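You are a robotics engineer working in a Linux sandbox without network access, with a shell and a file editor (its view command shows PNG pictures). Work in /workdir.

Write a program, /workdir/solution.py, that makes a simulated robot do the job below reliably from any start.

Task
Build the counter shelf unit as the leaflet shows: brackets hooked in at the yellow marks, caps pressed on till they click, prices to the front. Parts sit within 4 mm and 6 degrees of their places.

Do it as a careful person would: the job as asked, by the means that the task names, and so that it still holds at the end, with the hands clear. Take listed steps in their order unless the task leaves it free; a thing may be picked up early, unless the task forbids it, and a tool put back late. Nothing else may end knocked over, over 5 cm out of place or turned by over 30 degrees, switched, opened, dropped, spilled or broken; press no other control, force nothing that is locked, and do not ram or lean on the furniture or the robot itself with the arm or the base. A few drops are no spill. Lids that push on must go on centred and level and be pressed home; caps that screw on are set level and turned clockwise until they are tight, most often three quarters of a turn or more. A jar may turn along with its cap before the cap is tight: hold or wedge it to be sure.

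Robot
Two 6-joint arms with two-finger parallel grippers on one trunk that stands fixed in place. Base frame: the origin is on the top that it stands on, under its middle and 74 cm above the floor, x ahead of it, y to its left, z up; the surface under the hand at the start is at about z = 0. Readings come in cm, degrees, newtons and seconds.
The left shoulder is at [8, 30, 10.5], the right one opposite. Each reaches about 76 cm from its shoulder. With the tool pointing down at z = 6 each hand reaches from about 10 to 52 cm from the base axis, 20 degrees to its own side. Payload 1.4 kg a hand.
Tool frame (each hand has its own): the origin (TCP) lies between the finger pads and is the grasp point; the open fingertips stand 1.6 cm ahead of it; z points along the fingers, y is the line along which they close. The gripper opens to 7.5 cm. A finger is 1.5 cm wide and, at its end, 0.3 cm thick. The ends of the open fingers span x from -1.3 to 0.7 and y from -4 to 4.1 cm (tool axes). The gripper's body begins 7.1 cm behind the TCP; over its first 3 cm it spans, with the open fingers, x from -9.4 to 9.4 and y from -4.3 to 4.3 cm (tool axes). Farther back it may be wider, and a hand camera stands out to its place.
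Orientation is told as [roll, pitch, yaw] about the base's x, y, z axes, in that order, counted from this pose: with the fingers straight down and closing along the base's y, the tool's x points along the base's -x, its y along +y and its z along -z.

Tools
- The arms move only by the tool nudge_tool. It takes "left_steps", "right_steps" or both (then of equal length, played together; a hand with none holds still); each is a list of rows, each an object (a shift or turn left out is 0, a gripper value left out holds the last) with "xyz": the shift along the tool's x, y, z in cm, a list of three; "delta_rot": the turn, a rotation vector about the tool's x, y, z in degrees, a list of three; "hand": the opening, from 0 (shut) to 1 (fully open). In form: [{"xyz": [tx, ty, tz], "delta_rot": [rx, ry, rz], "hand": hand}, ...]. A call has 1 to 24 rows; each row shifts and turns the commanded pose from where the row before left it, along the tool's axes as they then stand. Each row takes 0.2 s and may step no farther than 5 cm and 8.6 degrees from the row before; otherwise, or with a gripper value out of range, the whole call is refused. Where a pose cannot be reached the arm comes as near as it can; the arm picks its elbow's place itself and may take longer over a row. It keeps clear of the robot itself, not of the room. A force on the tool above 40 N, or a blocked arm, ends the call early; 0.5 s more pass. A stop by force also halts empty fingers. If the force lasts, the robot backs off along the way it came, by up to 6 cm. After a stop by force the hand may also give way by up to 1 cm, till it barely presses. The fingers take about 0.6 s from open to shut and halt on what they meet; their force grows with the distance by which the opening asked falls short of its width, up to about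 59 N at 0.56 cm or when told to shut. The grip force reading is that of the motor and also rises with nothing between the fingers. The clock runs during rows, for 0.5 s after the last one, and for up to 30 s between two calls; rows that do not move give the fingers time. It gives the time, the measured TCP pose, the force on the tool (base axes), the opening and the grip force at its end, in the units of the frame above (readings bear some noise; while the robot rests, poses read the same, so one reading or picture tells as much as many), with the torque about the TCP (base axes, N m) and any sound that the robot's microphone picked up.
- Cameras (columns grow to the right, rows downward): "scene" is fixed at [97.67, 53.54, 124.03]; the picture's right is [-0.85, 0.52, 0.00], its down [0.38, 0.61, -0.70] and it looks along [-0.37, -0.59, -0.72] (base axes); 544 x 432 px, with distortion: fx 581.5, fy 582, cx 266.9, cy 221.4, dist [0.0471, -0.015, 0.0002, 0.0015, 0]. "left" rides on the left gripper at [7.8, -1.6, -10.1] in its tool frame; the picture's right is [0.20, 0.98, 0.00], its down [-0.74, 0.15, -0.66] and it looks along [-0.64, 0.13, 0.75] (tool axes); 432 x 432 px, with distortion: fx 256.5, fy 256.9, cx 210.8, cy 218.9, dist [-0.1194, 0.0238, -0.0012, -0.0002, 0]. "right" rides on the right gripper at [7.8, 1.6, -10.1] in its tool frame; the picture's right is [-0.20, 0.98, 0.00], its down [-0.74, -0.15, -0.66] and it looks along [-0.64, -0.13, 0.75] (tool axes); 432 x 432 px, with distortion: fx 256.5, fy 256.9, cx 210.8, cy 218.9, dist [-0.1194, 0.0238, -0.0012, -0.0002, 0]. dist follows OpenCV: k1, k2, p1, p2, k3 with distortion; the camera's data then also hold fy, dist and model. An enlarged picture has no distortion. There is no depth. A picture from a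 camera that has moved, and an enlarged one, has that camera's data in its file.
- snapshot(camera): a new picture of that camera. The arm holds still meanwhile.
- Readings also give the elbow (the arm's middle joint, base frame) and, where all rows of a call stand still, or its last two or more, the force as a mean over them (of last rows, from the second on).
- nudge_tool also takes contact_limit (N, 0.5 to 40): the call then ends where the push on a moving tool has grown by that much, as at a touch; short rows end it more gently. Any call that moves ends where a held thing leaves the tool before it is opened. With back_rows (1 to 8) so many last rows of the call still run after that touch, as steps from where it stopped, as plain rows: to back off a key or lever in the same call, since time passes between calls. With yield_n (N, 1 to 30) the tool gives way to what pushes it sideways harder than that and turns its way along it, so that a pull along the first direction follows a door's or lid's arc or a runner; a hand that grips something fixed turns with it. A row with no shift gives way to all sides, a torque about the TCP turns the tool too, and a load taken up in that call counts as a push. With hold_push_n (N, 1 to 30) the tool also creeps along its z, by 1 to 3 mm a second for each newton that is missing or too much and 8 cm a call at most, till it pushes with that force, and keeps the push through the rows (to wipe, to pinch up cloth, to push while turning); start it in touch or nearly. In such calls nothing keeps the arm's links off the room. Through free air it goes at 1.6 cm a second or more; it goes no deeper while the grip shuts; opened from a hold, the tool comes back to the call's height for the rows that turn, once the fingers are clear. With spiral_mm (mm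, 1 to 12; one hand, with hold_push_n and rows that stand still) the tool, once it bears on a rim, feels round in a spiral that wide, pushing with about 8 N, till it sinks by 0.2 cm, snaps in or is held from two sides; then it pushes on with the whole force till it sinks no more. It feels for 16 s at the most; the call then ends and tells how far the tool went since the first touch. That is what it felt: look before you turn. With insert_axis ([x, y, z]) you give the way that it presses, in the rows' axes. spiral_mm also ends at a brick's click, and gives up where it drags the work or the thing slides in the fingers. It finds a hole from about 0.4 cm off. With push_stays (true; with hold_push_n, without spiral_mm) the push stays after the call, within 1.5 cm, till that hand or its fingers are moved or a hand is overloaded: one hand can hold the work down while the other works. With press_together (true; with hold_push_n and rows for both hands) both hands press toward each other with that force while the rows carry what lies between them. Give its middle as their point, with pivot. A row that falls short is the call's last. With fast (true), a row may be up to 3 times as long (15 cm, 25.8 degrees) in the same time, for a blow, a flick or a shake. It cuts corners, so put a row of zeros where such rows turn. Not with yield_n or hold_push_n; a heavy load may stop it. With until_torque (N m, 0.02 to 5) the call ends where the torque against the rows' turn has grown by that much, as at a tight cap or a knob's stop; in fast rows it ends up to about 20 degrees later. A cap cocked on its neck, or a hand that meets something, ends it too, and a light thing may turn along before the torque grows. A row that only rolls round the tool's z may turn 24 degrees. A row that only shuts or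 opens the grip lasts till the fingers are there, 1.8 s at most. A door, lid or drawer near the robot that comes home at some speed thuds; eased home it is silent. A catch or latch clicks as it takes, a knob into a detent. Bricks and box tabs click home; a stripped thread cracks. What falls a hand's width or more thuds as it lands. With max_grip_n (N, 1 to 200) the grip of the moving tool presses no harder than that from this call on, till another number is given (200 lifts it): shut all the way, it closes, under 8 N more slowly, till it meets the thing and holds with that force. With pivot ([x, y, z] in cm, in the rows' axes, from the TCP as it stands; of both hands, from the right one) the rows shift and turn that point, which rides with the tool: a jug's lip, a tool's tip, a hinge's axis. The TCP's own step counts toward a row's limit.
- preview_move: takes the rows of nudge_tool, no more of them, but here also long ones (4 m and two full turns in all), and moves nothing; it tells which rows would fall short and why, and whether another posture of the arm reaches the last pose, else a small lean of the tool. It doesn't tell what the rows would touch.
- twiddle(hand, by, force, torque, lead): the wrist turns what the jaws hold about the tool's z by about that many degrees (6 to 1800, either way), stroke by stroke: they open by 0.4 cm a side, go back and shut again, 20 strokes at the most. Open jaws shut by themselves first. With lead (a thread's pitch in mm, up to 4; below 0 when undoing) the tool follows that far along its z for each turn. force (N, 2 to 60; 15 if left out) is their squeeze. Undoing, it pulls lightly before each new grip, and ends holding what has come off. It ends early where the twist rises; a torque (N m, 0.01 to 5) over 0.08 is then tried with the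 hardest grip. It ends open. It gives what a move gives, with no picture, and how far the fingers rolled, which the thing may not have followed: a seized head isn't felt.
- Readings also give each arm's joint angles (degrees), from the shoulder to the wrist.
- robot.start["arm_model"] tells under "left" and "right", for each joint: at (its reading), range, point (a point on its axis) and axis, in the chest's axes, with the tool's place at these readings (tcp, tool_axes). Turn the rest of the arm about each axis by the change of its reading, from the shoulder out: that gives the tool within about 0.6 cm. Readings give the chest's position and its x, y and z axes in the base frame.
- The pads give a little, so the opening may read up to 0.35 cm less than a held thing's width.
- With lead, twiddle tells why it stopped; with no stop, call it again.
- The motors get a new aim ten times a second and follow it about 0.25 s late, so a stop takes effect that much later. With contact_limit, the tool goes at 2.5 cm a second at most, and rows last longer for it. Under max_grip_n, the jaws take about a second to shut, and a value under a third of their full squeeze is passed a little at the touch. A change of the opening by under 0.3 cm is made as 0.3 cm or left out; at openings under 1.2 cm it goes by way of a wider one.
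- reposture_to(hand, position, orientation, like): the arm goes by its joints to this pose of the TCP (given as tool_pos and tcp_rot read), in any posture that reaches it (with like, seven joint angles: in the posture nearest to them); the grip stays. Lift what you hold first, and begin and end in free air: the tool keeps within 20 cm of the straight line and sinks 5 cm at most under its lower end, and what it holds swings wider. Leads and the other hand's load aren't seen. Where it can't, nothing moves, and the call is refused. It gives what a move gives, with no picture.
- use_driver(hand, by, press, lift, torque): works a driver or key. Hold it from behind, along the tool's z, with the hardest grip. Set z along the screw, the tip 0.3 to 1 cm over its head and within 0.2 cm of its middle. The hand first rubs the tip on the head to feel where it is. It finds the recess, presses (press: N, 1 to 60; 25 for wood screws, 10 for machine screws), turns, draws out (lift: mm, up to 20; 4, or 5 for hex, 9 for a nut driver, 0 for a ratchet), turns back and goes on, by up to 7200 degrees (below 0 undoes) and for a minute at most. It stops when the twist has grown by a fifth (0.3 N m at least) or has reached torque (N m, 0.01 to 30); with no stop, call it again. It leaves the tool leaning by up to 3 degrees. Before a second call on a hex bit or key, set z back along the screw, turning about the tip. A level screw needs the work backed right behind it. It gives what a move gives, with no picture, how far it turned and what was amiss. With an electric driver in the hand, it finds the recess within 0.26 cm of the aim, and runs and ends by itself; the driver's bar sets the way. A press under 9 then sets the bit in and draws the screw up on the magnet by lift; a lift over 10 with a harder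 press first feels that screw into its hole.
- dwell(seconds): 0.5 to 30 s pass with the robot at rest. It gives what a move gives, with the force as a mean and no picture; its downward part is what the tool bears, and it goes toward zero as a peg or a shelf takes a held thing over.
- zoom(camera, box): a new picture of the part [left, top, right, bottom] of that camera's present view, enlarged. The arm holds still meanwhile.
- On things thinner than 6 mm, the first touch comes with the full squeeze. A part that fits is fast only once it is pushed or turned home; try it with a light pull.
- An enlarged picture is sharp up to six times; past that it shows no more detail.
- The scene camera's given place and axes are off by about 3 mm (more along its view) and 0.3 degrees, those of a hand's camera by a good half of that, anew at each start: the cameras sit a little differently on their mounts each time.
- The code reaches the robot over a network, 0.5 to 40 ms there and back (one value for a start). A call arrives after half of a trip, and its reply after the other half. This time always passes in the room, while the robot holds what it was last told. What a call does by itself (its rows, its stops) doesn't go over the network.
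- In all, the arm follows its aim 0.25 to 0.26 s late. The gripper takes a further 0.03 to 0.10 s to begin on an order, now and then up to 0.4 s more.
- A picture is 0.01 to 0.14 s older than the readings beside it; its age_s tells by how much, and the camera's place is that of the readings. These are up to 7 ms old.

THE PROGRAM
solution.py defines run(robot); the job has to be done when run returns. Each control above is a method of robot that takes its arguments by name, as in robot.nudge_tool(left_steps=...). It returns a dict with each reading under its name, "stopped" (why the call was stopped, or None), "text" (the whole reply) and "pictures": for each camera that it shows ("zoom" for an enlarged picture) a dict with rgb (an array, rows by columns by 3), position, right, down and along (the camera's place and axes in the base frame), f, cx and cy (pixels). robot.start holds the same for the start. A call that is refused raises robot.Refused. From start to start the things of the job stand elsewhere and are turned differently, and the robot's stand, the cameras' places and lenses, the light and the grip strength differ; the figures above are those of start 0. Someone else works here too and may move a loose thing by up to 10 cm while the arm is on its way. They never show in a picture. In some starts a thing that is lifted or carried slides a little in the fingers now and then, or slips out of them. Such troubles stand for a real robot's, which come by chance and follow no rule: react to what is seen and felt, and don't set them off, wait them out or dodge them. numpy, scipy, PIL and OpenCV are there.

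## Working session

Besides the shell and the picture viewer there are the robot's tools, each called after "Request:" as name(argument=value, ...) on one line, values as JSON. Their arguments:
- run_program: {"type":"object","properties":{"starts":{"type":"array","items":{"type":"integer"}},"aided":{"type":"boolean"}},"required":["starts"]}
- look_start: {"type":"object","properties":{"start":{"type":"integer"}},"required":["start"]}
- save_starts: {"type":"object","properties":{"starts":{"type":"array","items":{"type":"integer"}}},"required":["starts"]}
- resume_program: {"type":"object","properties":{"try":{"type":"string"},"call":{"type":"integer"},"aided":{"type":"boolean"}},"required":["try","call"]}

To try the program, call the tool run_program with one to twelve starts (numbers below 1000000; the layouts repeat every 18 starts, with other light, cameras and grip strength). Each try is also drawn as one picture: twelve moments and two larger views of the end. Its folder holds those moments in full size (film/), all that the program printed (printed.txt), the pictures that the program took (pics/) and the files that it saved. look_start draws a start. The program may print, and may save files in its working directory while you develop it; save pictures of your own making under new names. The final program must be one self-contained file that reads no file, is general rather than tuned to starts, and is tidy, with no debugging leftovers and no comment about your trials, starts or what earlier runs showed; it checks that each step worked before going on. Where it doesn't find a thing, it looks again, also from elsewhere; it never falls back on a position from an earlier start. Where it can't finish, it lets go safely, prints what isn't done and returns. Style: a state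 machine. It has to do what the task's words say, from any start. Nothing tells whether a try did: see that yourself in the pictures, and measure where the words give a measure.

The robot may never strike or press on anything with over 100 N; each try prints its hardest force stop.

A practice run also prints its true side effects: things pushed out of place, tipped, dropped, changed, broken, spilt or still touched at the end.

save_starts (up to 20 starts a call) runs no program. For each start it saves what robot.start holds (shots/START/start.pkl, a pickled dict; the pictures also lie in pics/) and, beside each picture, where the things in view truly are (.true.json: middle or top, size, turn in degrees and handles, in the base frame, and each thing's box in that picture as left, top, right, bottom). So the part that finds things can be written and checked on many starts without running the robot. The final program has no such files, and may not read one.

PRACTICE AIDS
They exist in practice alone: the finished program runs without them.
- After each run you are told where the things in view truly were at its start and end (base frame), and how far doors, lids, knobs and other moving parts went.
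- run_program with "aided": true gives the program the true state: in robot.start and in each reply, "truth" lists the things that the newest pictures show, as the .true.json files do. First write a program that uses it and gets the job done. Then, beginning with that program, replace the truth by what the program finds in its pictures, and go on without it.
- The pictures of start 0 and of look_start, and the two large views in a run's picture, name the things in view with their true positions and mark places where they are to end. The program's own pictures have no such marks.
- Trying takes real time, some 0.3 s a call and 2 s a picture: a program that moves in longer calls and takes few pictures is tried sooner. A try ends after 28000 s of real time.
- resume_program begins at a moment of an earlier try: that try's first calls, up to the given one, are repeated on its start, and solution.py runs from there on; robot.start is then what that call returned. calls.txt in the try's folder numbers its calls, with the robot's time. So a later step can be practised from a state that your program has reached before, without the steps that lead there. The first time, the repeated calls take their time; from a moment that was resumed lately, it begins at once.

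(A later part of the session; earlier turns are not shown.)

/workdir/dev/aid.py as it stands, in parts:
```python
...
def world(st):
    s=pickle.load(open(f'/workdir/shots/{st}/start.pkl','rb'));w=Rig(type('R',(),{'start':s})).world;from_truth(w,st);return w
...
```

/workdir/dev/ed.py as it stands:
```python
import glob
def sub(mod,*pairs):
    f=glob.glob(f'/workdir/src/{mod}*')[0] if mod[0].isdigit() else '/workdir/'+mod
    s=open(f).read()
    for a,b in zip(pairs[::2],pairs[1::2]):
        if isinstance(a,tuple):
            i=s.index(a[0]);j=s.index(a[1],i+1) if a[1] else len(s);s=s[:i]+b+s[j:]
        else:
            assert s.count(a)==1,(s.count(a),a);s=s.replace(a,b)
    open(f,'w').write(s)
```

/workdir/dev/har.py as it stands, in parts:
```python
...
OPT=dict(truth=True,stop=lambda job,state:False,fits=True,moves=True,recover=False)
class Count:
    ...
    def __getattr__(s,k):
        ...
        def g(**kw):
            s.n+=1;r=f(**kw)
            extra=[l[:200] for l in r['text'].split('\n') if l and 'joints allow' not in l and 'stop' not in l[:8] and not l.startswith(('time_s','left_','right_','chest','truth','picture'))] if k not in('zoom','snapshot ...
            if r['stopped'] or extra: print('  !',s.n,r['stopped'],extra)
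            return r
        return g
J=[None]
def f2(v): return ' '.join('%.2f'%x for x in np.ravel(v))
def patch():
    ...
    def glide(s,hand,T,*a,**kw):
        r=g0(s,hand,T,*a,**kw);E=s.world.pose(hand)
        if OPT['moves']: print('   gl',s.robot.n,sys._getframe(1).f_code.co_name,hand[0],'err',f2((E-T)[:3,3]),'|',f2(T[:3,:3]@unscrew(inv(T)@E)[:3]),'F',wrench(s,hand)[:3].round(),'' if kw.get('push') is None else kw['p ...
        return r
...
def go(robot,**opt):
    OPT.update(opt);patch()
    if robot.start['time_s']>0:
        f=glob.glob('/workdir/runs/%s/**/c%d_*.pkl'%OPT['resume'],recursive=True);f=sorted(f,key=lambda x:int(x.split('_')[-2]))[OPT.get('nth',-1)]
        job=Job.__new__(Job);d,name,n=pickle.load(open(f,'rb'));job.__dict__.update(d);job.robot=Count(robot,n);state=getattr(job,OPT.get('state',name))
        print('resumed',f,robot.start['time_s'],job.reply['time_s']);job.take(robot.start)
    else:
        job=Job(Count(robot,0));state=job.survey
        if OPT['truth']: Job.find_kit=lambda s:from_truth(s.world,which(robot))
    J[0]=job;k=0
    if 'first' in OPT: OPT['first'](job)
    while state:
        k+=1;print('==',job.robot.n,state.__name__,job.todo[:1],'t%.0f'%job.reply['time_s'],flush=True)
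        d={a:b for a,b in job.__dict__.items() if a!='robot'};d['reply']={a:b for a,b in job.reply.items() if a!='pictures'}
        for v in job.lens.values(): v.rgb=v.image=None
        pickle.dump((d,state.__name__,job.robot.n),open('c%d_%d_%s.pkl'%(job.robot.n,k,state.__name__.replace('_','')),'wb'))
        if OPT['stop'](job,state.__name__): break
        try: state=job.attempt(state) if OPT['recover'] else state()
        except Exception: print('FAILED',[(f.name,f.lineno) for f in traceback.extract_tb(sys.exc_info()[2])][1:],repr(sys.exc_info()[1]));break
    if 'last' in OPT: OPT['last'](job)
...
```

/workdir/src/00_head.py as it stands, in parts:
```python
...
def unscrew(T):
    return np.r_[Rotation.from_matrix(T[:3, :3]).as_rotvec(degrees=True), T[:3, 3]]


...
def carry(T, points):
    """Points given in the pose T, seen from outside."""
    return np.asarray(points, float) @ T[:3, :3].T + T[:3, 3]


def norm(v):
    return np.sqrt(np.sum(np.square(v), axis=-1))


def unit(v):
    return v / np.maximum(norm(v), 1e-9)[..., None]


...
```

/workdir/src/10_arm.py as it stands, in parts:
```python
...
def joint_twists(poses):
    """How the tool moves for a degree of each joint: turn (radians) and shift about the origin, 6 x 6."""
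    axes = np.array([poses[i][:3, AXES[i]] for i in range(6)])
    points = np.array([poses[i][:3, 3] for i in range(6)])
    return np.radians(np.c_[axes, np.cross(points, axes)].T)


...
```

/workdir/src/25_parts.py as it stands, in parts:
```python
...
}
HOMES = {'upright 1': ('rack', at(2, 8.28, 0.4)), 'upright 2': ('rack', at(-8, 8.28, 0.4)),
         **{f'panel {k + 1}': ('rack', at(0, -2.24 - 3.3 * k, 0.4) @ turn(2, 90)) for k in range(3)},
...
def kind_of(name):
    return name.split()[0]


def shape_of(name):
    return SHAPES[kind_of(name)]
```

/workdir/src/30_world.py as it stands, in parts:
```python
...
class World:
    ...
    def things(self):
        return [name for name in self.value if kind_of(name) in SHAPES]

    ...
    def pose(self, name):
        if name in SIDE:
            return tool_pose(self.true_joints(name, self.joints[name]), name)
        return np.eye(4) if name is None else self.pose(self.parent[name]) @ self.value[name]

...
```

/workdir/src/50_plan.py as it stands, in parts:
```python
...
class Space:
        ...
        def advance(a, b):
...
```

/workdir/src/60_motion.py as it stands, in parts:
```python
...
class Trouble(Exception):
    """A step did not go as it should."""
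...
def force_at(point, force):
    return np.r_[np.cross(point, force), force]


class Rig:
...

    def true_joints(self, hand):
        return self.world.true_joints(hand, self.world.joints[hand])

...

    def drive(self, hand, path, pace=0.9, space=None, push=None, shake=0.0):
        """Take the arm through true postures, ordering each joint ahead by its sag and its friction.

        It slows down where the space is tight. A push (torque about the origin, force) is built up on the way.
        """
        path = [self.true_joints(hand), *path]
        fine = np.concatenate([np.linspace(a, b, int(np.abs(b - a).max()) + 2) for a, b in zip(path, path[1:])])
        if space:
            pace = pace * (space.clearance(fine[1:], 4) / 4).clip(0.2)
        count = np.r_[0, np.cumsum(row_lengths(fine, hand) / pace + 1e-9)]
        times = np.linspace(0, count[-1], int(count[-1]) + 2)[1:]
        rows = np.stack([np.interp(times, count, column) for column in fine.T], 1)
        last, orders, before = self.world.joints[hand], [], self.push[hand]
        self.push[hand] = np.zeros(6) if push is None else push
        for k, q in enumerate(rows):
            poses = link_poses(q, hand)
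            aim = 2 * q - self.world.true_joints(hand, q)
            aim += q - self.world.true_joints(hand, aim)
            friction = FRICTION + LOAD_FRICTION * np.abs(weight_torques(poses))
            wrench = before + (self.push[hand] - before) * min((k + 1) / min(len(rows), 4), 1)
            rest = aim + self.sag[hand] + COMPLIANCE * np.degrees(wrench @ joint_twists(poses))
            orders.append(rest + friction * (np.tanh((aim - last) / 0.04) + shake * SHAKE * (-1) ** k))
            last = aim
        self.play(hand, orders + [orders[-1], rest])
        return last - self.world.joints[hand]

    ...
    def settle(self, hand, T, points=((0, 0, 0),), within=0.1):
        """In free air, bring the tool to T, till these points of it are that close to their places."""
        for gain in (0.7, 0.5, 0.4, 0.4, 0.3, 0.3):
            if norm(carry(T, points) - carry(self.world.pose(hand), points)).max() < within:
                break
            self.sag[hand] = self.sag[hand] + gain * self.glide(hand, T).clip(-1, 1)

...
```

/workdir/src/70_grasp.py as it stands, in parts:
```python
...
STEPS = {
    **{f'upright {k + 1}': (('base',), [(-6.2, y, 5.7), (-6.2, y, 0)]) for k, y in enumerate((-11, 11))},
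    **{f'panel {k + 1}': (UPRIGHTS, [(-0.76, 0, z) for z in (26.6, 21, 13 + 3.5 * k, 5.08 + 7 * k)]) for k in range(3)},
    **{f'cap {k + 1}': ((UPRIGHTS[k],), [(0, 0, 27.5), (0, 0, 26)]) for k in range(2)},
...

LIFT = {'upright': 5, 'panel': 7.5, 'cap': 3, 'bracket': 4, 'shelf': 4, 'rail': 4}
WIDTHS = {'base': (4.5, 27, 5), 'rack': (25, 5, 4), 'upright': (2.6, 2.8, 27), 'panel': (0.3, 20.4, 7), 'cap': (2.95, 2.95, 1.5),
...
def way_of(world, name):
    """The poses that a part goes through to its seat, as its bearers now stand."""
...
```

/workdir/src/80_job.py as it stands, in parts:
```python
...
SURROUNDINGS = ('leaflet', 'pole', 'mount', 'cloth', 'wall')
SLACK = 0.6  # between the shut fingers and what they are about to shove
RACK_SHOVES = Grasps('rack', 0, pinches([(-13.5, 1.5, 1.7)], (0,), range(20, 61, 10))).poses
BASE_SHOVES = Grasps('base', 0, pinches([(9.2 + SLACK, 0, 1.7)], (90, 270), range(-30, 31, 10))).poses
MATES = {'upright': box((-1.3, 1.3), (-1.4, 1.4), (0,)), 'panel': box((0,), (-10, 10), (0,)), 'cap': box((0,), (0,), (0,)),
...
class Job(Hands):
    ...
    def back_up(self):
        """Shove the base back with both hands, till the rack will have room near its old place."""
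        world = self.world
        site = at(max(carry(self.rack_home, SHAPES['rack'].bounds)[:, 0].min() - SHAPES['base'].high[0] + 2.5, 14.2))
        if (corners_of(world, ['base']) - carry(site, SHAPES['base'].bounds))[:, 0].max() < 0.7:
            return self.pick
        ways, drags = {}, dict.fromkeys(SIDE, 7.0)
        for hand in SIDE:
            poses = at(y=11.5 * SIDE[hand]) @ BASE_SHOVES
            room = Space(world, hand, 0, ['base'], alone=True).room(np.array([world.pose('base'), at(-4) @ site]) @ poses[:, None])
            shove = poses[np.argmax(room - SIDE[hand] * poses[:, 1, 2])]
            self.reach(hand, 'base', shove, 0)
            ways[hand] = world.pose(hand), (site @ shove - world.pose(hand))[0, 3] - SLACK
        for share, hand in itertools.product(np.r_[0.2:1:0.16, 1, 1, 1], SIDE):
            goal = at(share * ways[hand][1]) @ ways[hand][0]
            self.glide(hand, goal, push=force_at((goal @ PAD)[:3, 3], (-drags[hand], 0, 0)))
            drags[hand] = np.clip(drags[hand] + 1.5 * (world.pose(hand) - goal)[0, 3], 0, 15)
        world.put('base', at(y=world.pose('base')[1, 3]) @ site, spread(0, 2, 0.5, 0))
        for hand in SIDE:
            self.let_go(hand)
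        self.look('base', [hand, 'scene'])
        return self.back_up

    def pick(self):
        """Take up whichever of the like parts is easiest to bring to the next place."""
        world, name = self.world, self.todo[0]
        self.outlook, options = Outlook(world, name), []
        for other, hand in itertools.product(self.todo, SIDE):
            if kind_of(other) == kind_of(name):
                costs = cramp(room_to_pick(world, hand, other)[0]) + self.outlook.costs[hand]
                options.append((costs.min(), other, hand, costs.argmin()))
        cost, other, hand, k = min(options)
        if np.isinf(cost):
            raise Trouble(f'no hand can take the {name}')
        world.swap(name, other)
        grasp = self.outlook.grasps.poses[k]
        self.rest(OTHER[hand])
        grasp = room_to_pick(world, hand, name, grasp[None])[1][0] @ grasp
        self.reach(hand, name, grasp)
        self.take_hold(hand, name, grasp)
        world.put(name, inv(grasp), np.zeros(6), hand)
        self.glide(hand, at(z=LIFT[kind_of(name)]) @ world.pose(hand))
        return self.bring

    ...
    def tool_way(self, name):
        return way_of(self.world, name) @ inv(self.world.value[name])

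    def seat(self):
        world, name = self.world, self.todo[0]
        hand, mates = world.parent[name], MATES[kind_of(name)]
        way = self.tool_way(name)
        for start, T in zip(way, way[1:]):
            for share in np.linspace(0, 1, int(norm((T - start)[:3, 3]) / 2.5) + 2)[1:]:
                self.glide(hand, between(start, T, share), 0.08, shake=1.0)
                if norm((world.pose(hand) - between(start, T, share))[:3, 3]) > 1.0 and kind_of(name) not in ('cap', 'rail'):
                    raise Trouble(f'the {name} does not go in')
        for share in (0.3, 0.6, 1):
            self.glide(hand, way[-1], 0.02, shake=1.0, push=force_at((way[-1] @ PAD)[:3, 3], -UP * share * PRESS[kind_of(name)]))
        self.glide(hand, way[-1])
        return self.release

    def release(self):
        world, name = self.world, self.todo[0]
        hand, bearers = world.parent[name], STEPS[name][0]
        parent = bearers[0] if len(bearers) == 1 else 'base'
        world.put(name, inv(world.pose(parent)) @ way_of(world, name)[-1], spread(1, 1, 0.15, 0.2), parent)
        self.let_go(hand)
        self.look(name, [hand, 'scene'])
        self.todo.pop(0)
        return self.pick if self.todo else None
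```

View /workdir/tmp/a.png

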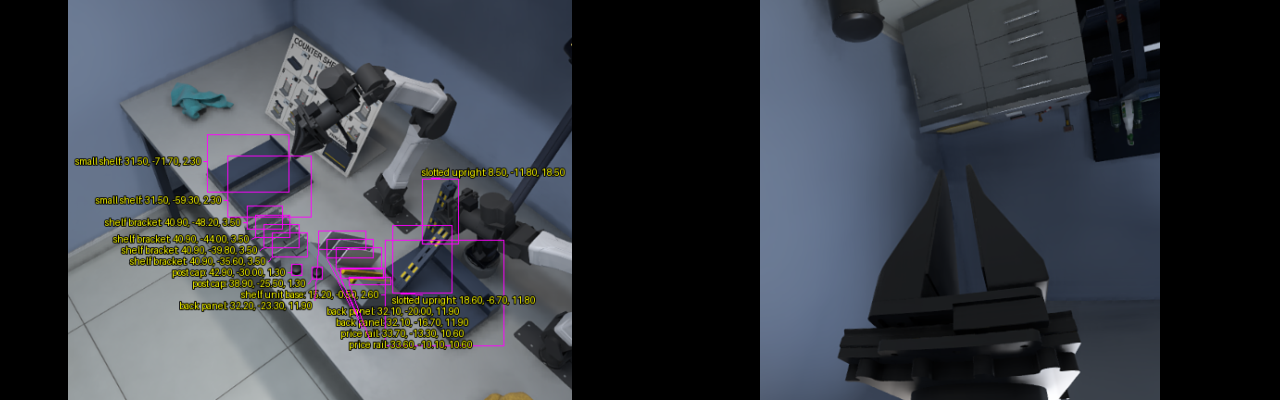

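```bash
cd /workdir && python - <<'E'
import sys;sys.path.insert(0,'dev')
from ed import sub
sub('80',"SLACK = 0.6 ","SLACK = 1.0 ","9.2 + SLACK","8.8 + SLACK","dict.fromkeys(SIDE, 7.0)","dict.fromkeys(SIDE, 8.0)",
("            ways[hand] = world.pose(hand), (site","        world.put('base', at(y="),'''            ways[hand] = at((site @ shove - world.pose(hand))[0, 3] - SLACK) @ world.pose(hand)
        for hand in list(SIDE) * 14:
            left_over = (world.pose(hand) - ways[hand])[0, 3]
            if left_over > 0.2:
                goal = at(max(left_over - 1.2, 0)) @ ways[hand]
                self.glide(hand, goal, push=force_at((goal @ PAD)[:3, 3], (-drags[hand], 0, 0)))
                drags[hand] = np.clip(drags[hand] + 2 * (world.pose(hand) - goal)[0, 3], 7, 16)
''',"[:, 0].max() < 0.7:","[:, 0].mean() < 0.8:",
"        self.glide(hand, at(z=LIFT[kind_of(name)]) @ world.pose(hand))\n","""        lifted = at(z=LIFT[kind_of(name)]) @ world.pose(hand)
        self.glide(hand, lifted, 0.15, shake=1.0)
        self.settle(hand, lifted, within=0.5)
        if norm((world.pose(hand) - lifted)[:3, 3]) > 0.8:
            raise Trouble(f'the {name} does not come free')
""")
sub('60',"            rest = aim + self.sag","""            for name in self.world.held_by(hand):
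                wrench = wrench + force_at(carry(poses[6] @ self.world.value[name], shape_of(name).middle), WEIGHTS[kind_of(name)] * UP)
            rest = aim + self.sag""")
sub('30',"    def true_joints(","""    def held_by(self, hand):
        return [name for name in self.things() if self.parent[name] == hand]

    def true_joints(""")
sub('25',"HOMES = {","WEIGHTS = {'upright': 2.0, 'panel': 0.5, 'cap': 0.1, 'bracket': 0.4, 'shelf': 1.0, 'rail': 0.3}  # newtons\nHOMES = {")
sub('70',"LIFT = {'upright': 5,","LIFT = {'upright': 6,")
sub('dev/har.py',"        if OPT['stop'](job","        seen.append((state.__name__,len(job.todo)))\n        if seen.count(seen[-1])>OPT.get('most',4) or OPT['stop'](job","k=0\n","k=0;seen=[]\n",
"        if OPT['moves']: print(","        if OPT['moves'] and sys._getframe(1).f_code.co_name not in OPT.get('mute',('settle','slide','back_up','let_go')): print(")
E
./sol "resume=('033_start12',99)"
```

```text
(no output)
```

Request:
resume_program(try="033_start12", call=99, aided=true)

```text
start 12: the program ran to its end; ended at 296 s after 112 calls; force stops 0; side effects: su post0 is still touched; picture: runs/035_start12/film.png
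truly, at the start (base frame, cm): shelf unit base middle [22.8, -36.5, 2.6], turned 90.0 degrees; slotted upright middle [33.5, -1.8, 13.9], turned 90.0 degrees; slotted upright middle [23.5, -1.8, 13.9], turned 90.0 degrees; back panel middle [31.5, -18.9, 3.9], turned 180.0 degrees; back panel middle [31.5, -15.6, 3.9], turned 180.0 degrees; back panel middle [31.5, -12.3, 3.9], turned 180.0 degrees; shelf bracket middle [40.9, -48.2, 3.5], turned 90.0 degrees; shelf bracket middle [40.9, -44.0, 3.5], turned 90.0 degrees; small shelf middle [31.5, -71.7, 2.3], turned 180.0 degrees; price rail middle [31.5, -9.0, 1.7], turned -180.0 degrees; shelf bracket middle [40.9, -39.8, 3.5], turned 90.0 degrees; shelf bracket middle [40.9, -35.6, 3.5], turned 90.0 degrees; small shelf middle [31.5, -59.3, 2.3], turned -180.0 degrees; price rail middle [31.5, -5.8, 1.7], turned -180.0 degrees; post cap middle [42.9, -30.0, 1.3], turned 90.0 degrees; post cap middle [38.9, -25.5, 1.3], turned 90.0 degrees
truly, at the end (base frame, cm): shelf unit base middle [15.0, -0.4, 2.6], turned 87.0 degrees; slotted upright middle [8.3, -11.1, 18.3], turned 87.0 degrees; slotted upright middle [34.8, -2.0, 13.9], turned 94.0 degrees; back panel middle [44.1, -18.4, 3.9], turned -176.0 degrees; back panel middle [43.8, -15.1, 3.9], turned -176.0 degrees; back panel middle [43.6, -11.9, 3.9], turned -176.0 degrees; shelf bracket middle [40.9, -48.2, 3.5], turned 90.0 degrees; shelf bracket middle [40.9, -44.0, 3.5], turned 90.0 degrees; small shelf middle [31.5, -71.7, 2.3], turned 180.0 degrees; price rail middle [43.4, -8.6, 1.7], turned -176.0 degrees; shelf bracket middle [40.9, -39.8, 3.5], turned 90.0 degrees; shelf bracket middle [40.9, -35.6, 3.5], turned 90.0 degrees; small shelf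 middle [31.5, -59.3, 2.3], turned -180.0 degrees; price rail middle [43.1, -5.4, 1.7], turned -176.0 degrees; post cap middle [42.9, -30.0, 1.3], turned 90.0 degrees; post cap middle [38.9, -25.5, 1.3], turned 90.0 degrees
```

```bash
cd /workdir && ./lg | tail -n +3 | cut -c1-130 | head -130
```

```text
== 99 back_up ['upright 1'] t160
  reach right base [ -6.24 -11.5    3.7    0.    90.    30.  ] [ 29.  -3. 132.  34. -25. -54.]
  grip 100 right 0.0 42.2
  see 103 base 0.95 moved 0.09 0.16 -0.03 -0.01 0.00 -0.00
  see 105 base 0.98 moved 0.17 -0.01 -0.14 -0.00 -0.12 -0.01
   gl 106 reach r err -0.06 0.03 0.05 | 0.14 0.27 0.10 F [-0. -0.  1.] 
  reach left base [ -6.24  11.5    3.7    0.   270.    10.  ] [-42.  12. 113.  49.   8.  51.]
  grip 107 left 0.0 41.5
  see 110 left camera 0.00 0.00 0.00 FAILED
  see 110 base 0.91 moved -0.33 -0.05 0.45 -0.05 0.08 -0.05
  see 113 base 0.94 moved -0.00 -0.16 0.12 0.02 -0.05 -0.00
   gl 114 reach l err -0.04 -0.03 -0.07 | 0.27 0.46 -0.18 F [ 0. -0.  0.] 
  see 144 base 0.92 moved -0.18 -0.14 -2.16 0.87 0.26 0.00
== 144 back_up ['upright 1'] t216
  reach right base [ -6.24 -11.5    3.7    0.    90.    30.  ] [ 35. -12. 139.  33. -23. -49.]
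  grip 145 right 0.0 41.6
  see 148 base 0.95 moved 0.26 0.17 -0.15 0.01 -0.00 -0.00
  see 151 base 0.97 moved 0.16 -0.04 -0.08 -0.02 -0.02 0.00
   gl 152 reach r err 0.04 -0.00 0.02 | 0.04 -0.14 0.10 F [-1.  0. -1.] 
  reach left base [ -6.24  11.5    3.7    0.   270.    10.  ] [-47.   5. 121.  47.   7.  45.]
  grip 153 left 0.0 41.0
  see 156 base 0.92 moved -0.41 0.01 0.22 0.02 0.01 -0.01
  see 159 base 0.93 moved -0.03 0.07 0.10 -0.02 0.01 -0.01
   gl 160 reach l err 0.09 0.07 -0.03 | -0.03 -0.07 0.28 F [-0.  1. -1.] 
  see 175 base 0.91 moved -0.26 -0.09 -1.54 0.33 -0.04 -0.01
== 175 back_up ['upright 1'] t250
== 175 pick ['upright 1'] t250
  reach left upright 1 [  0.   0.  14.   0. 270.  70.] [-23.  18. 101.   9.  56.  32.]
  see 180 upright 1 0.93 moved 0.03 0.04 0.39 -0.07 -0.03 -0.09
  see 186 upright 1 0.96 moved -0.01 -0.08 0.24 -0.01 0.02 0.00
   gl 187 reach l err -0.12 -0.01 0.23 | -0.21 -0.27 -0.18 F [0. 0. 0.] 
  grip 188 left 2.59 54.1
   gl 189 pick l err -0.04 0.15 -0.26 | 0.56 0.61 0.27 F [ 1.  0. -2.] 
== 189 bring ['upright 1'] t274
  see 191 upright 1 0.88 moved 0.11 0.33 0.20 0.04 -0.06 -0.26
== 191 offer ['upright 1'] t274
  see 195 upright 1 0.91 moved 0.07 -0.07 -0.14 -0.01 0.15 0.03
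  see 199 upright 1 0.94 moved -0.13 0.25 0.04 -0.02 -0.07 -0.04
  see 207 upright 1 0.95 moved 0.01 0.02 -0.01 -0.00 0.03 0.05
  see 210 upright 1 0.95 moved -0.04 0.05 0.04 0.00 -0.01 -0.02
== 210 seat ['upright 1'] t294
   gl 211 seat l err -0.05 -0.11 1.07 | -1.23 -0.00 -0.17 F [ 0.  0. -2.] 
FAILED [('seat', 292)] Trouble('the upright 1 does not go in')
```

```bash
cd /workdir && ./sol "resume=('035_start12',210),first=test,stop=lambda j,s:True" "
def test(job):
    w=job.world;name='upright 1';hand=w.parent[name];way=job.tool_way(name)
    def here(d):
        z=w.pose(name)[2,3];return at(z=max(z-d,0))@way[-1]
    for f in (0,0,1,2,3,4,6,8,8,8,8):
        T=here(.7);job.glide(hand,T,0.04,shake=1.,push=force_at((T@w.value[name])[:3,3],-UP*f));print(f,f2(unscrew(inv(way_of(w,name)[-1])@w.pose(name))))
"
```

```text
(no output)
```

Request:
resume_program(try="035_start12", call=210, aided=true)

```text
start 12: the program ran to its end; ended at 316 s after 11 calls; force stops 0; side effects: su post0 is still touched; picture: runs/036_start12/film.png
truly, at the start (base frame, cm): shelf unit base middle [22.8, -36.5, 2.6], turned 90.0 degrees; slotted upright middle [33.5, -1.8, 13.9], turned 90.0 degrees; slotted upright middle [23.5, -1.8, 13.9], turned 90.0 degrees; back panel middle [31.5, -18.9, 3.9], turned 180.0 degrees; back panel middle [31.5, -15.6, 3.9], turned 180.0 degrees; back panel middle [31.5, -12.3, 3.9], turned 180.0 degrees; shelf bracket middle [40.9, -48.2, 3.5], turned 90.0 degrees; shelf bracket middle [40.9, -44.0, 3.5], turned 90.0 degrees; small shelf middle [31.5, -71.7, 2.3], turned 180.0 degrees; price rail middle [31.5, -9.0, 1.7], turned -180.0 degrees; shelf bracket middle [40.9, -39.8, 3.5], turned 90.0 degrees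; shelf bracket middle [40.9, -35.6, 3.5], turned 90.0 degrees; small shelf middle [31.5, -59.3, 2.3], turned -180.0 degrees; price rail middle [31.5, -5.8, 1.7], turned -180.0 degrees; post cap middle [42.9, -30.0, 1.3], turned 90.0 degrees; post cap middle [38.9, -25.5, 1.3], turned 90.0 degrees
truly, at the end (base frame, cm): shelf unit base middle [15.0, -0.4, 2.6], turned 87.0 degrees; slotted upright middle [8.3, -11.2, 14.1], turned 87.0 degrees; slotted upright middle [34.8, -2.0, 13.9], turned 94.0 degrees; back panel middle [44.1, -18.4, 3.9], turned -176.0 degrees; back panel middle [43.8, -15.1, 3.9], turned -176.0 degrees; back panel middle [43.6, -11.9, 3.9], turned -176.0 degrees; shelf bracket middle [40.9, -48.2, 3.5], turned 90.0 degrees; shelf bracket middle [40.9, -44.0, 3.5], turned 90.0 degrees; small shelf middle [31.5, -71.7, 2.3], turned 180.0 degrees; price rail middle [43.4, -8.6, 1.7], turned -176.0 degrees; shelf bracket middle [40.9, -39.8, 3.5], turned 90.0 degrees; shelf bracket middle [40.9, -35.6, 3.5], turned 90.0 degrees; small shelf middle [31.5, -59.3, 2.3], turned -180.0 degrees; price rail middle [43.1, -5.4, 1.7], turned -176.0 degrees; post cap middle [42.9, -30.0, 1.3], turned 90.0 degrees; post cap middle [38.9, -25.5, 1.3], turned 90.0 degrees
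```

```bash
cd /workdir && ./lg | tail -n +3 | cut -c1-130 | head -130
```

```text
   gl 211 test l err 0.03 -0.03 0.16 | -0.27 0.08 -0.10 F [ 0. -0. -2.] [-0. -0. -0.]
0 -0.27 0.07 -0.10 0.01 -0.12 5.16
   gl 212 test l err 0.06 -0.04 0.41 | -0.50 -0.03 -0.00 F [-0.  1. -3.] [-0. -0. -0.]
0 -0.50 -0.04 -0.00 0.07 -0.18 4.88
   gl 213 test l err 0.04 -0.01 0.59 | -0.79 0.19 -0.04 F [ 1.  0. -3.] [-0. -0. -1.]
1 -0.80 0.17 -0.04 -0.01 -0.24 4.79
   gl 214 test l err 0.06 -0.06 -0.45 | 0.11 0.43 -0.06 F [-1. -3. -4.] [-0. -0. -2.]
2 0.10 0.44 -0.06 -0.06 -0.05 3.64
   gl 215 test l err -0.03 -0.01 -0.20 | -0.03 0.49 -0.21 F [ 1. -3. -2.] [-0. -0. -3.]
3 -0.05 0.49 -0.21 -0.17 -0.03 2.73
   gl 216 test l err -0.11 -0.09 -0.88 | 0.83 0.52 -0.26 F [ 0. -4. -1.] [-0. -0. -4.]
4 0.82 0.55 -0.25 -0.25 0.11 1.14
   gl 217 test l err -0.08 0.03 0.18 | -0.11 0.67 -0.18 F [-0.  0.  4.] [-0. -0. -6.]
6 -0.13 0.67 -0.18 -0.25 -0.01 0.62
   gl 218 test l err -0.15 0.01 0.54 | -1.33 0.91 -0.21 F [-0.  2.  5.] [-0. -0. -8.]
8 -1.35 0.87 -0.20 -0.38 -0.34 0.57
   gl 219 test l err -0.21 -0.08 0.56 | -0.83 0.91 -0.29 F [-0.  2.  6.] [-0. -0. -8.]
8 -0.86 0.89 -0.29 -0.44 -0.31 0.58
   gl 220 test l err -0.21 -0.01 0.55 | -1.25 0.84 -0.30 F [0. 1. 5.] [-0. -0. -8.]
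8 -1.27 0.81 -0.30 -0.42 -0.34 0.57
   gl 221 test l err -0.27 -0.12 0.58 | -0.85 0.86 -0.28 F [0. 1. 7.] [-0. -0. -8.]
8 -0.88 0.84 -0.28 -0.49 -0.35 0.60
== 221 seat ['upright 1'] t316
```

```bash
cd /workdir && ./sol "resume=('036_start12',221),first=test,stop=lambda j,s:True,moves=False" "
def test(job):
    w=job.world;name='upright 1';hand=w.parent[name];way=job.tool_way(name)
    T=w.pose(hand)
    for f in (12,16,20,24,26,0):
        job.glide(hand,T,0.04,shake=1.,push=force_at((T@PAD)[:3,3],-UP*f));print(f,f2(unscrew(inv(way_of(w,name)[-1])@w.pose(name))),(job.order[hand]-w.joints[hand]).round())
"
```

```text
(no output)
```

Request:
resume_program(try="036_start12", call=221, aided=true)

```text
start 12: the program crashed; ended at 322 s after 5 calls; force stops 0; side effects: su post0 is still touched; picture: runs/037_start12/film.png
truly, at the start (base frame, cm): shelf unit base middle [22.8, -36.5, 2.6], turned 90.0 degrees; slotted upright middle [33.5, -1.8, 13.9], turned 90.0 degrees; slotted upright middle [23.5, -1.8, 13.9], turned 90.0 degrees; back panel middle [31.5, -18.9, 3.9], turned 180.0 degrees; back panel middle [31.5, -15.6, 3.9], turned 180.0 degrees; back panel middle [31.5, -12.3, 3.9], turned 180.0 degrees; shelf bracket middle [40.9, -48.2, 3.5], turned 90.0 degrees; shelf bracket middle [40.9, -44.0, 3.5], turned 90.0 degrees; small shelf middle [31.5, -71.7, 2.3], turned 180.0 degrees; price rail middle [31.5, -9.0, 1.7], turned -180.0 degrees; shelf bracket middle [40.9, -39.8, 3.5], turned 90.0 degrees; shelf bracket middle [40.9, -35.6, 3.5], turned 90.0 degrees; small shelf middle [31.5, -59.3, 2.3], turned -180.0 degrees; price rail middle [31.5, -5.8, 1.7], turned -180.0 degrees; post cap middle [42.9, -30.0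, 1.3], turned 90.0 degrees; post cap middle [38.9, -25.5, 1.3], turned 90.0 degrees
truly, at the end (base frame, cm): shelf unit base middle [15.0, -0.4, 2.6], turned 87.0 degrees; slotted upright middle [8.3, -11.1, 14.1], turned 87.0 degrees; slotted upright middle [34.8, -2.0, 13.9], turned 94.0 degrees; back panel middle [44.1, -18.4, 3.9], turned -176.0 degrees; back panel middle [43.8, -15.1, 3.9], turned -176.0 degrees; back panel middle [43.6, -11.9, 3.9], turned -176.0 degrees; shelf bracket middle [40.9, -48.2, 3.5], turned 90.0 degrees; shelf bracket middle [40.9, -44.0, 3.5], turned 90.0 degrees; small shelf middle [31.5, -71.7, 2.3], turned 180.0 degrees; price rail middle [43.4, -8.6, 1.7], turned -176.0 degrees; shelf bracket middle [40.9, -39.8, 3.5], turned 90.0 degrees; shelf bracket middle [40.9, -35.6, 3.5], turned 90.0 degrees; small shelf middle [31.5, -59.3, 2.3], turned -180.0 degrees; price rail middle [43.1, -5.4, 1.7], turned -176.0 degrees; post cap middle [42.9, -30.0, 1.3], turned 90.0 degrees; post cap middle [38.9, -25.5, 1.3], turned 90.0 degrees
Traceback (most recent call last):
  File "solution.py", line 12, in run
    go(robot,resume=('036_start12',221),first=test,stop=lambda j,s:True,moves=False)
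    ~~^^^^^^^^^^^^^^^^^^^^^^^^^^^^^^^^^^^^^^^^^^^^^^^^^^^^^^^^^^^^^^^^^^^^^^^^^^^^^^
  File "/workdir/dev/har.py", line 55, in go
    if 'first' in OPT: OPT['first'](job)
                       ~~~~~~~~~~~~^^^^^
  File "solution.py", line 8, in test
    job.glide(hand,T,0.04,shake=1.,push=force_at((T@PAD)[:3,3],-UP*f));print(f,f2(unscrew(inv(way_of(w,name)[-1])@w.pose(name))),(job.order[hand]-w.joints[hand]).round())
    ~~~~~~~~~^^^^^^^^^^^^^^^^^^^^^^^^^^^^^^^^^^^^^^^^^^^^^^^^^^^^^^^^^
  File "/workdir/dev/har.py", line 31, in glide
    r=g0(s,hand,T,*a,**kw);E=s.world.pose(hand)
  File "/workdir/src/60_motion.py", line 132, in glide
    return self.drive(hand, path, pace, **options)
           ~~~~~~~~~~^^^^^^^^^^^^^^^^^^^^^^^^^^^^^
  File "/workdir/src/60_motion.py", line 123, in drive
    self.play(hand, orders + [orders[-1], rest])
    ~~~~~~~~~^^^^^^^^^^^^^^^^^^^^^^^^^^^^^^^^^^^
  File "/workdir/src/60_motion.py", line 96, in play
    self.send(hand, [{'delta_rot': step[:3], 'xyz': step[3:]} for step in steps])
    ~~~~~~~~~^^^^^^^^^^^^^^^^^^^^^^^^^^^^^^^^^^^^^^^^^^^^^^^^^^^^^^^^^^^^^^^^^^^^
  File "/workdir/src/60_motion.py", line 85, in send
    raise Trouble(f'the {hand} arm stopped: {reply["stopped"] or "out of reach"}')
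lib.Trouble: the left arm stopped: out of reach
```

```bash
cd /workdir && ./lg | tail -n +3 | cut -c1-130 | head -130
```

```text
12 -0.77 1.25 -0.49 -0.73 -0.25 0.50 [ 0.  3.  3.  9. -0.  0.]
16 -0.38 1.64 -0.50 -0.94 -0.03 0.29 [ 0.  4.  4. 13. -0.  1.]
20 0.51 2.04 -0.51 -1.06 0.21 -0.22 [ 0.  5.  5. 17. -1.  1.]
  ! 225 None ["left hand out of reach, approached as far as the arm can: row 2 (row 2: the arm would meet the robot's body; short 
```

```bash
cd /workdir && python - <<'E'
import sys;sys.path.insert(0,'dev')
from ed import sub
sub('70',"(-6.2, y, 0)]","(-6.2, y, 0.6)]","(26.6, 21, 13 + 3.5 * k, 5.08 + 7 * k)","(26.6, 21, 13 + 3.5 * k, 4.48 + 7 * k)[:4 - k // 2] + (18.48,) * (k // 2)")
sub('70',"for z in (26.6, 21, 13 + 3.5 * k, 4.48 + 7 * k)[:4 - k // 2] + (18.48,) * (k // 2)]","for z in np.linspace(26.6, 4.48 + 7 * k, 4 - k)]")
sub('60',"space=None, push=None, shake=0.0):","space=None, push=None, shake=0.0, sway=np.zeros((1, 6))):",
"is built up on the way.\n","is built up on the way,\n        and the pushes of sway are added to it by turns.\n",
"            orders.append(rest + friction * (np.tanh((aim - last) / 0.04) + shake * SHAKE * (-1) ** k))\n",
"            orders.append(rest + COMPLIANCE * np.degrees(sway[k % len(sway)] @ joint_twists(poses))\n                          + friction * (np.tanh((aim - last) / 0.04) + shake * SHAKE * (-1) ** k))\n",
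"int(count[-1]) + 2)[1:]","max(int(count[-1]) + 1, len(sway)) + 1)[1:]")
sub('80',("    def seat(self):","    def release"),'''    def advance(self, name, start, end, forces):
        """Work the held part along a straight leg of its way, pushing harder and swaying where it sticks. Give how far it falls short."""
        world = self.world
        hand, mates = world.parent[name], MATES[kind_of(name)]
        direction, level, stride = unit((end - start)[:3, 3]), 0, 1.0

        def short():
            return (carry(end, mates) - carry(world.pose(name), mates)).mean(0) @ direction
        while short() > 0.1 and level < len(forces):
            before, force = short(), forces[level]
            goal = at(*-direction * max(before - stride, 0)) @ end
            point = carry(goal, mates).mean(0)
            sides = np.array([end[:3, 1], np.cross(direction, end[:3, 1])]) * min(0.5 * force, 2)
            sway = np.array([force_at(point, (np.cos(a), np.sin(a)) @ sides) for a in np.arange(10) * 1.1] + [np.zeros(6)] * 2)
            self.glide(hand, goal @ inv(world.value[name]), 0.08, shake=1.0, push=force_at(point, force * direction), sway=sway[0 if force else -1:])
            level, stride = (level + 1, 0.4) if before - short() < 0.3 * stride + 0.1 else (max(level - 1, 0), min(2 * stride, 3))
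        return short()

    def seat(self):
        world, name = self.world, self.todo[0]
        way = way_of(world, name)
        for start, end in zip(way, way[1:]):
            if self.advance(name, start, end, (0, 1.5, 3, 5)) > 0.6:
                raise Trouble(f'the {name} does not go in')
        return self.press

    def press(self):
        world, name = self.world, self.todo[0]
        hand, T = world.parent[name], self.tool_way(name)[-1]
        for share in (0.3, 0.6, 1):
            self.glide(hand, T, 0.02, shake=1.0, push=force_at((T @ PAD)[:3, 3], -UP * share * PRESS[kind_of(name)]))
        self.glide(hand, T)
        return self.release

''')
sub('dev/har.py',"        return r\n    Rig.glide","""        if sys._getframe(1).f_code.co_name in('advance','press'):
            n=s.todo[0];print('   ',sys._getframe(1).f_code.co_name[:3],s.robot.n,'F%.1f'%norm(s.push[hand][3:]),'part',f2(unscrew(inv(way_of(s.world,n)[-1])@s.world.pose(n))[[3,4,5]]),'|',' '.join('%.1f'%x for x in unscrew(inv(way_of(s.world,n)[-1])@s.world.pose(n))[:3]))
        return r
    Rig.glide""","'let_go'))","'let_go','advance','press'))")
E
./sol "resume=('035_start12',210)"
```

```text
(no output)
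```

Request:
resume_program(try="035_start12", call=210, aided=true)

```text
start 12: the program ran to its end; ended at 308 s after 5 calls; force stops 0; side effects: su post0 is still touched; picture: runs/038_start12/film.png
truly, at the start (base frame, cm): shelf unit base middle [22.8, -36.5, 2.6], turned 90.0 degrees; slotted upright middle [33.5, -1.8, 13.9], turned 90.0 degrees; slotted upright middle [23.5, -1.8, 13.9], turned 90.0 degrees; back panel middle [31.5, -18.9, 3.9], turned 180.0 degrees; back panel middle [31.5, -15.6, 3.9], turned 180.0 degrees; back panel middle [31.5, -12.3, 3.9], turned 180.0 degrees; shelf bracket middle [40.9, -48.2, 3.5], turned 90.0 degrees; shelf bracket middle [40.9, -44.0, 3.5], turned 90.0 degrees; small shelf middle [31.5, -71.7, 2.3], turned 180.0 degrees; price rail middle [31.5, -9.0, 1.7], turned -180.0 degrees; shelf bracket middle [40.9, -39.8, 3.5], turned 90.0 degrees; shelf bracket middle [40.9, -35.6, 3.5], turned 90.0 degrees; small shelf middle [31.5, -59.3, 2.3], turned -180.0 degrees; price rail middle [31.5, -5.8, 1.7], turned -180.0 degrees; post cap middle [42.9, -30.0, 1.3], turned 90.0 degrees; post cap middle [38.9, -25.5, 1.3], turned 90.0 degrees
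truly, at the end (base frame, cm): shelf unit base middle [15.0, -0.4, 2.6], turned 87.0 degrees; slotted upright middle [8.3, -11.3, 18.2], turned 87.0 degrees; slotted upright middle [34.8, -2.0, 13.9], turned 94.0 degrees; back panel middle [44.1, -18.4, 3.9], turned -176.0 degrees; back panel middle [43.8, -15.1, 3.9], turned -176.0 degrees; back panel middle [43.6, -11.9, 3.9], turned -176.0 degrees; shelf bracket middle [40.9, -48.2, 3.5], turned 90.0 degrees; shelf bracket middle [40.9, -44.0, 3.5], turned 90.0 degrees; small shelf middle [31.5, -71.7, 2.3], turned 180.0 degrees; price rail middle [43.4, -8.6, 1.7], turned -176.0 degrees; shelf bracket middle [40.9, -39.8, 3.5], turned 90.0 degrees; shelf bracket middle [40.9, -35.6, 3.5], turned 90.0 degrees; small shelf middle [31.5, -59.3, 2.3], turned -180.0 degrees; price rail middle [43.1, -5.4, 1.7], turned -176.0 degrees; post cap middle [42.9, -30.0, 1.3], turned 90.0 degrees; post cap middle [38.9, -25.5, 1.3], turned 90.0 degrees
```

```bash
cd /workdir && ./lg | tail -n +3 | cut -c1-130 | head -150
```

```text
== 210 seat ['upright 1'] t294
    adv 211 F0.0 part 0.05 -0.12 4.16 | -0.4 -0.1 -0.0
    adv 212 F0.0 part 0.04 -1.04 4.19 | -2.9 0.1 -0.1
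    adv 213 F1.5 part 0.05 -0.77 4.38 | -1.7 0.0 0.0
    adv 214 F3.0 part -0.01 -0.69 4.36 | -1.3 0.2 -0.0
    adv 215 F5.0 part -0.11 -0.68 4.19 | -1.3 0.3 -0.3
FAILED [('seat', 307)] Trouble('the upright 1 does not go in')
```

```bash
cd /workdir && python - <<'E'
import sys;sys.path.insert(0,'dev')
from ed import sub
sub('80',"[:3, 3]), 0, 1.0","[:3, 3]), 0, 0.45",
("            level, stride = (level + 1","        return short()"),'''            if before - short() < stride - 0.2 or before - short() < 0.2:
                level, stride = level + 1, 0.1
            else:
                level, stride = max(level - 1, 0), np.clip(norm((end - start)[:3, 3]) - short() - 1, 0.45, 3)
''',"(0, 1.5, 3, 5)","(0, 1, 2, 3, 5)","min(0.5 * force, 2)","min(0.7 * force, 2)")
E
```

```text
(no output)
```

Request:
resume_program(try="035_start12", call=210, aided=true)

```text
start 12: the program ran to its end; ended at 854 s after 356 calls; force stops 0; side effects: su bracket3 is still touched; picture: runs/039_start12/film.png
truly, at the start (base frame, cm): shelf unit base middle [22.8, -36.5, 2.6], turned 90.0 degrees; slotted upright middle [33.5, -1.8, 13.9], turned 90.0 degrees; slotted upright middle [23.5, -1.8, 13.9], turned 90.0 degrees; back panel middle [31.5, -18.9, 3.9], turned 180.0 degrees; back panel middle [31.5, -15.6, 3.9], turned 180.0 degrees; back panel middle [31.5, -12.3, 3.9], turned 180.0 degrees; shelf bracket middle [40.9, -48.2, 3.5], turned 90.0 degrees; shelf bracket middle [40.9, -44.0, 3.5], turned 90.0 degrees; small shelf middle [31.5, -71.7, 2.3], turned 180.0 degrees; price rail middle [31.5, -9.0, 1.7], turned -180.0 degrees; shelf bracket middle [40.9, -39.8, 3.5], turned 90.0 degrees; shelf bracket middle [40.9, -35.6, 3.5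], turned 90.0 degrees; small shelf middle [31.5, -59.3, 2.3], turned -180.0 degrees; price rail middle [31.5, -5.8, 1.7], turned -180.0 degrees; post cap middle [42.9, -30.0, 1.3], turned 90.0 degrees; post cap middle [38.9, -25.5, 1.3], turned 90.0 degrees
truly, at the end (base frame, cm): shelf unit base middle [15.0, -0.4, 2.6], turned 87.0 degrees; slotted upright middle [8.3, -11.0, 14.1], turned 87.0 degrees; slotted upright middle [9.4, 10.9, 14.1], turned 87.0 degrees; back panel middle [8.1, 0.0, 22.6], turned -93.0 degrees; back panel middle [8.1, 0.0, 15.6], turned -93.0 degrees; back panel middle [8.1, 0.0, 8.6], turned -93.0 degrees; shelf bracket middle [41.0, -48.2, 3.5], turned 90.0 degrees; shelf bracket middle [41.0, -44.0, 3.5], turned 90.0 degrees; small shelf middle [31.5, -71.7, 2.3], turned 180.0 degrees; price rail middle [43.4, -8.6, 1.7], turned -176.0 degrees; shelf bracket middle [40.9, -39.8, 3.5], turned 90.0 degrees; shelf bracket middle [49.9, 10.0, 13.9], turned 158.0 degrees; small shelf middle [31.5, -59.3, 2.3], turned -180.0 degrees; price rail middle [43.1, -5.4, 1.7], turned -176.0 degrees; post cap middle [8.3, -11.0, 27.4], turned -93.0 degrees; post cap middle [9.4, 10.9, 27.4], turned -93.0 degrees
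```

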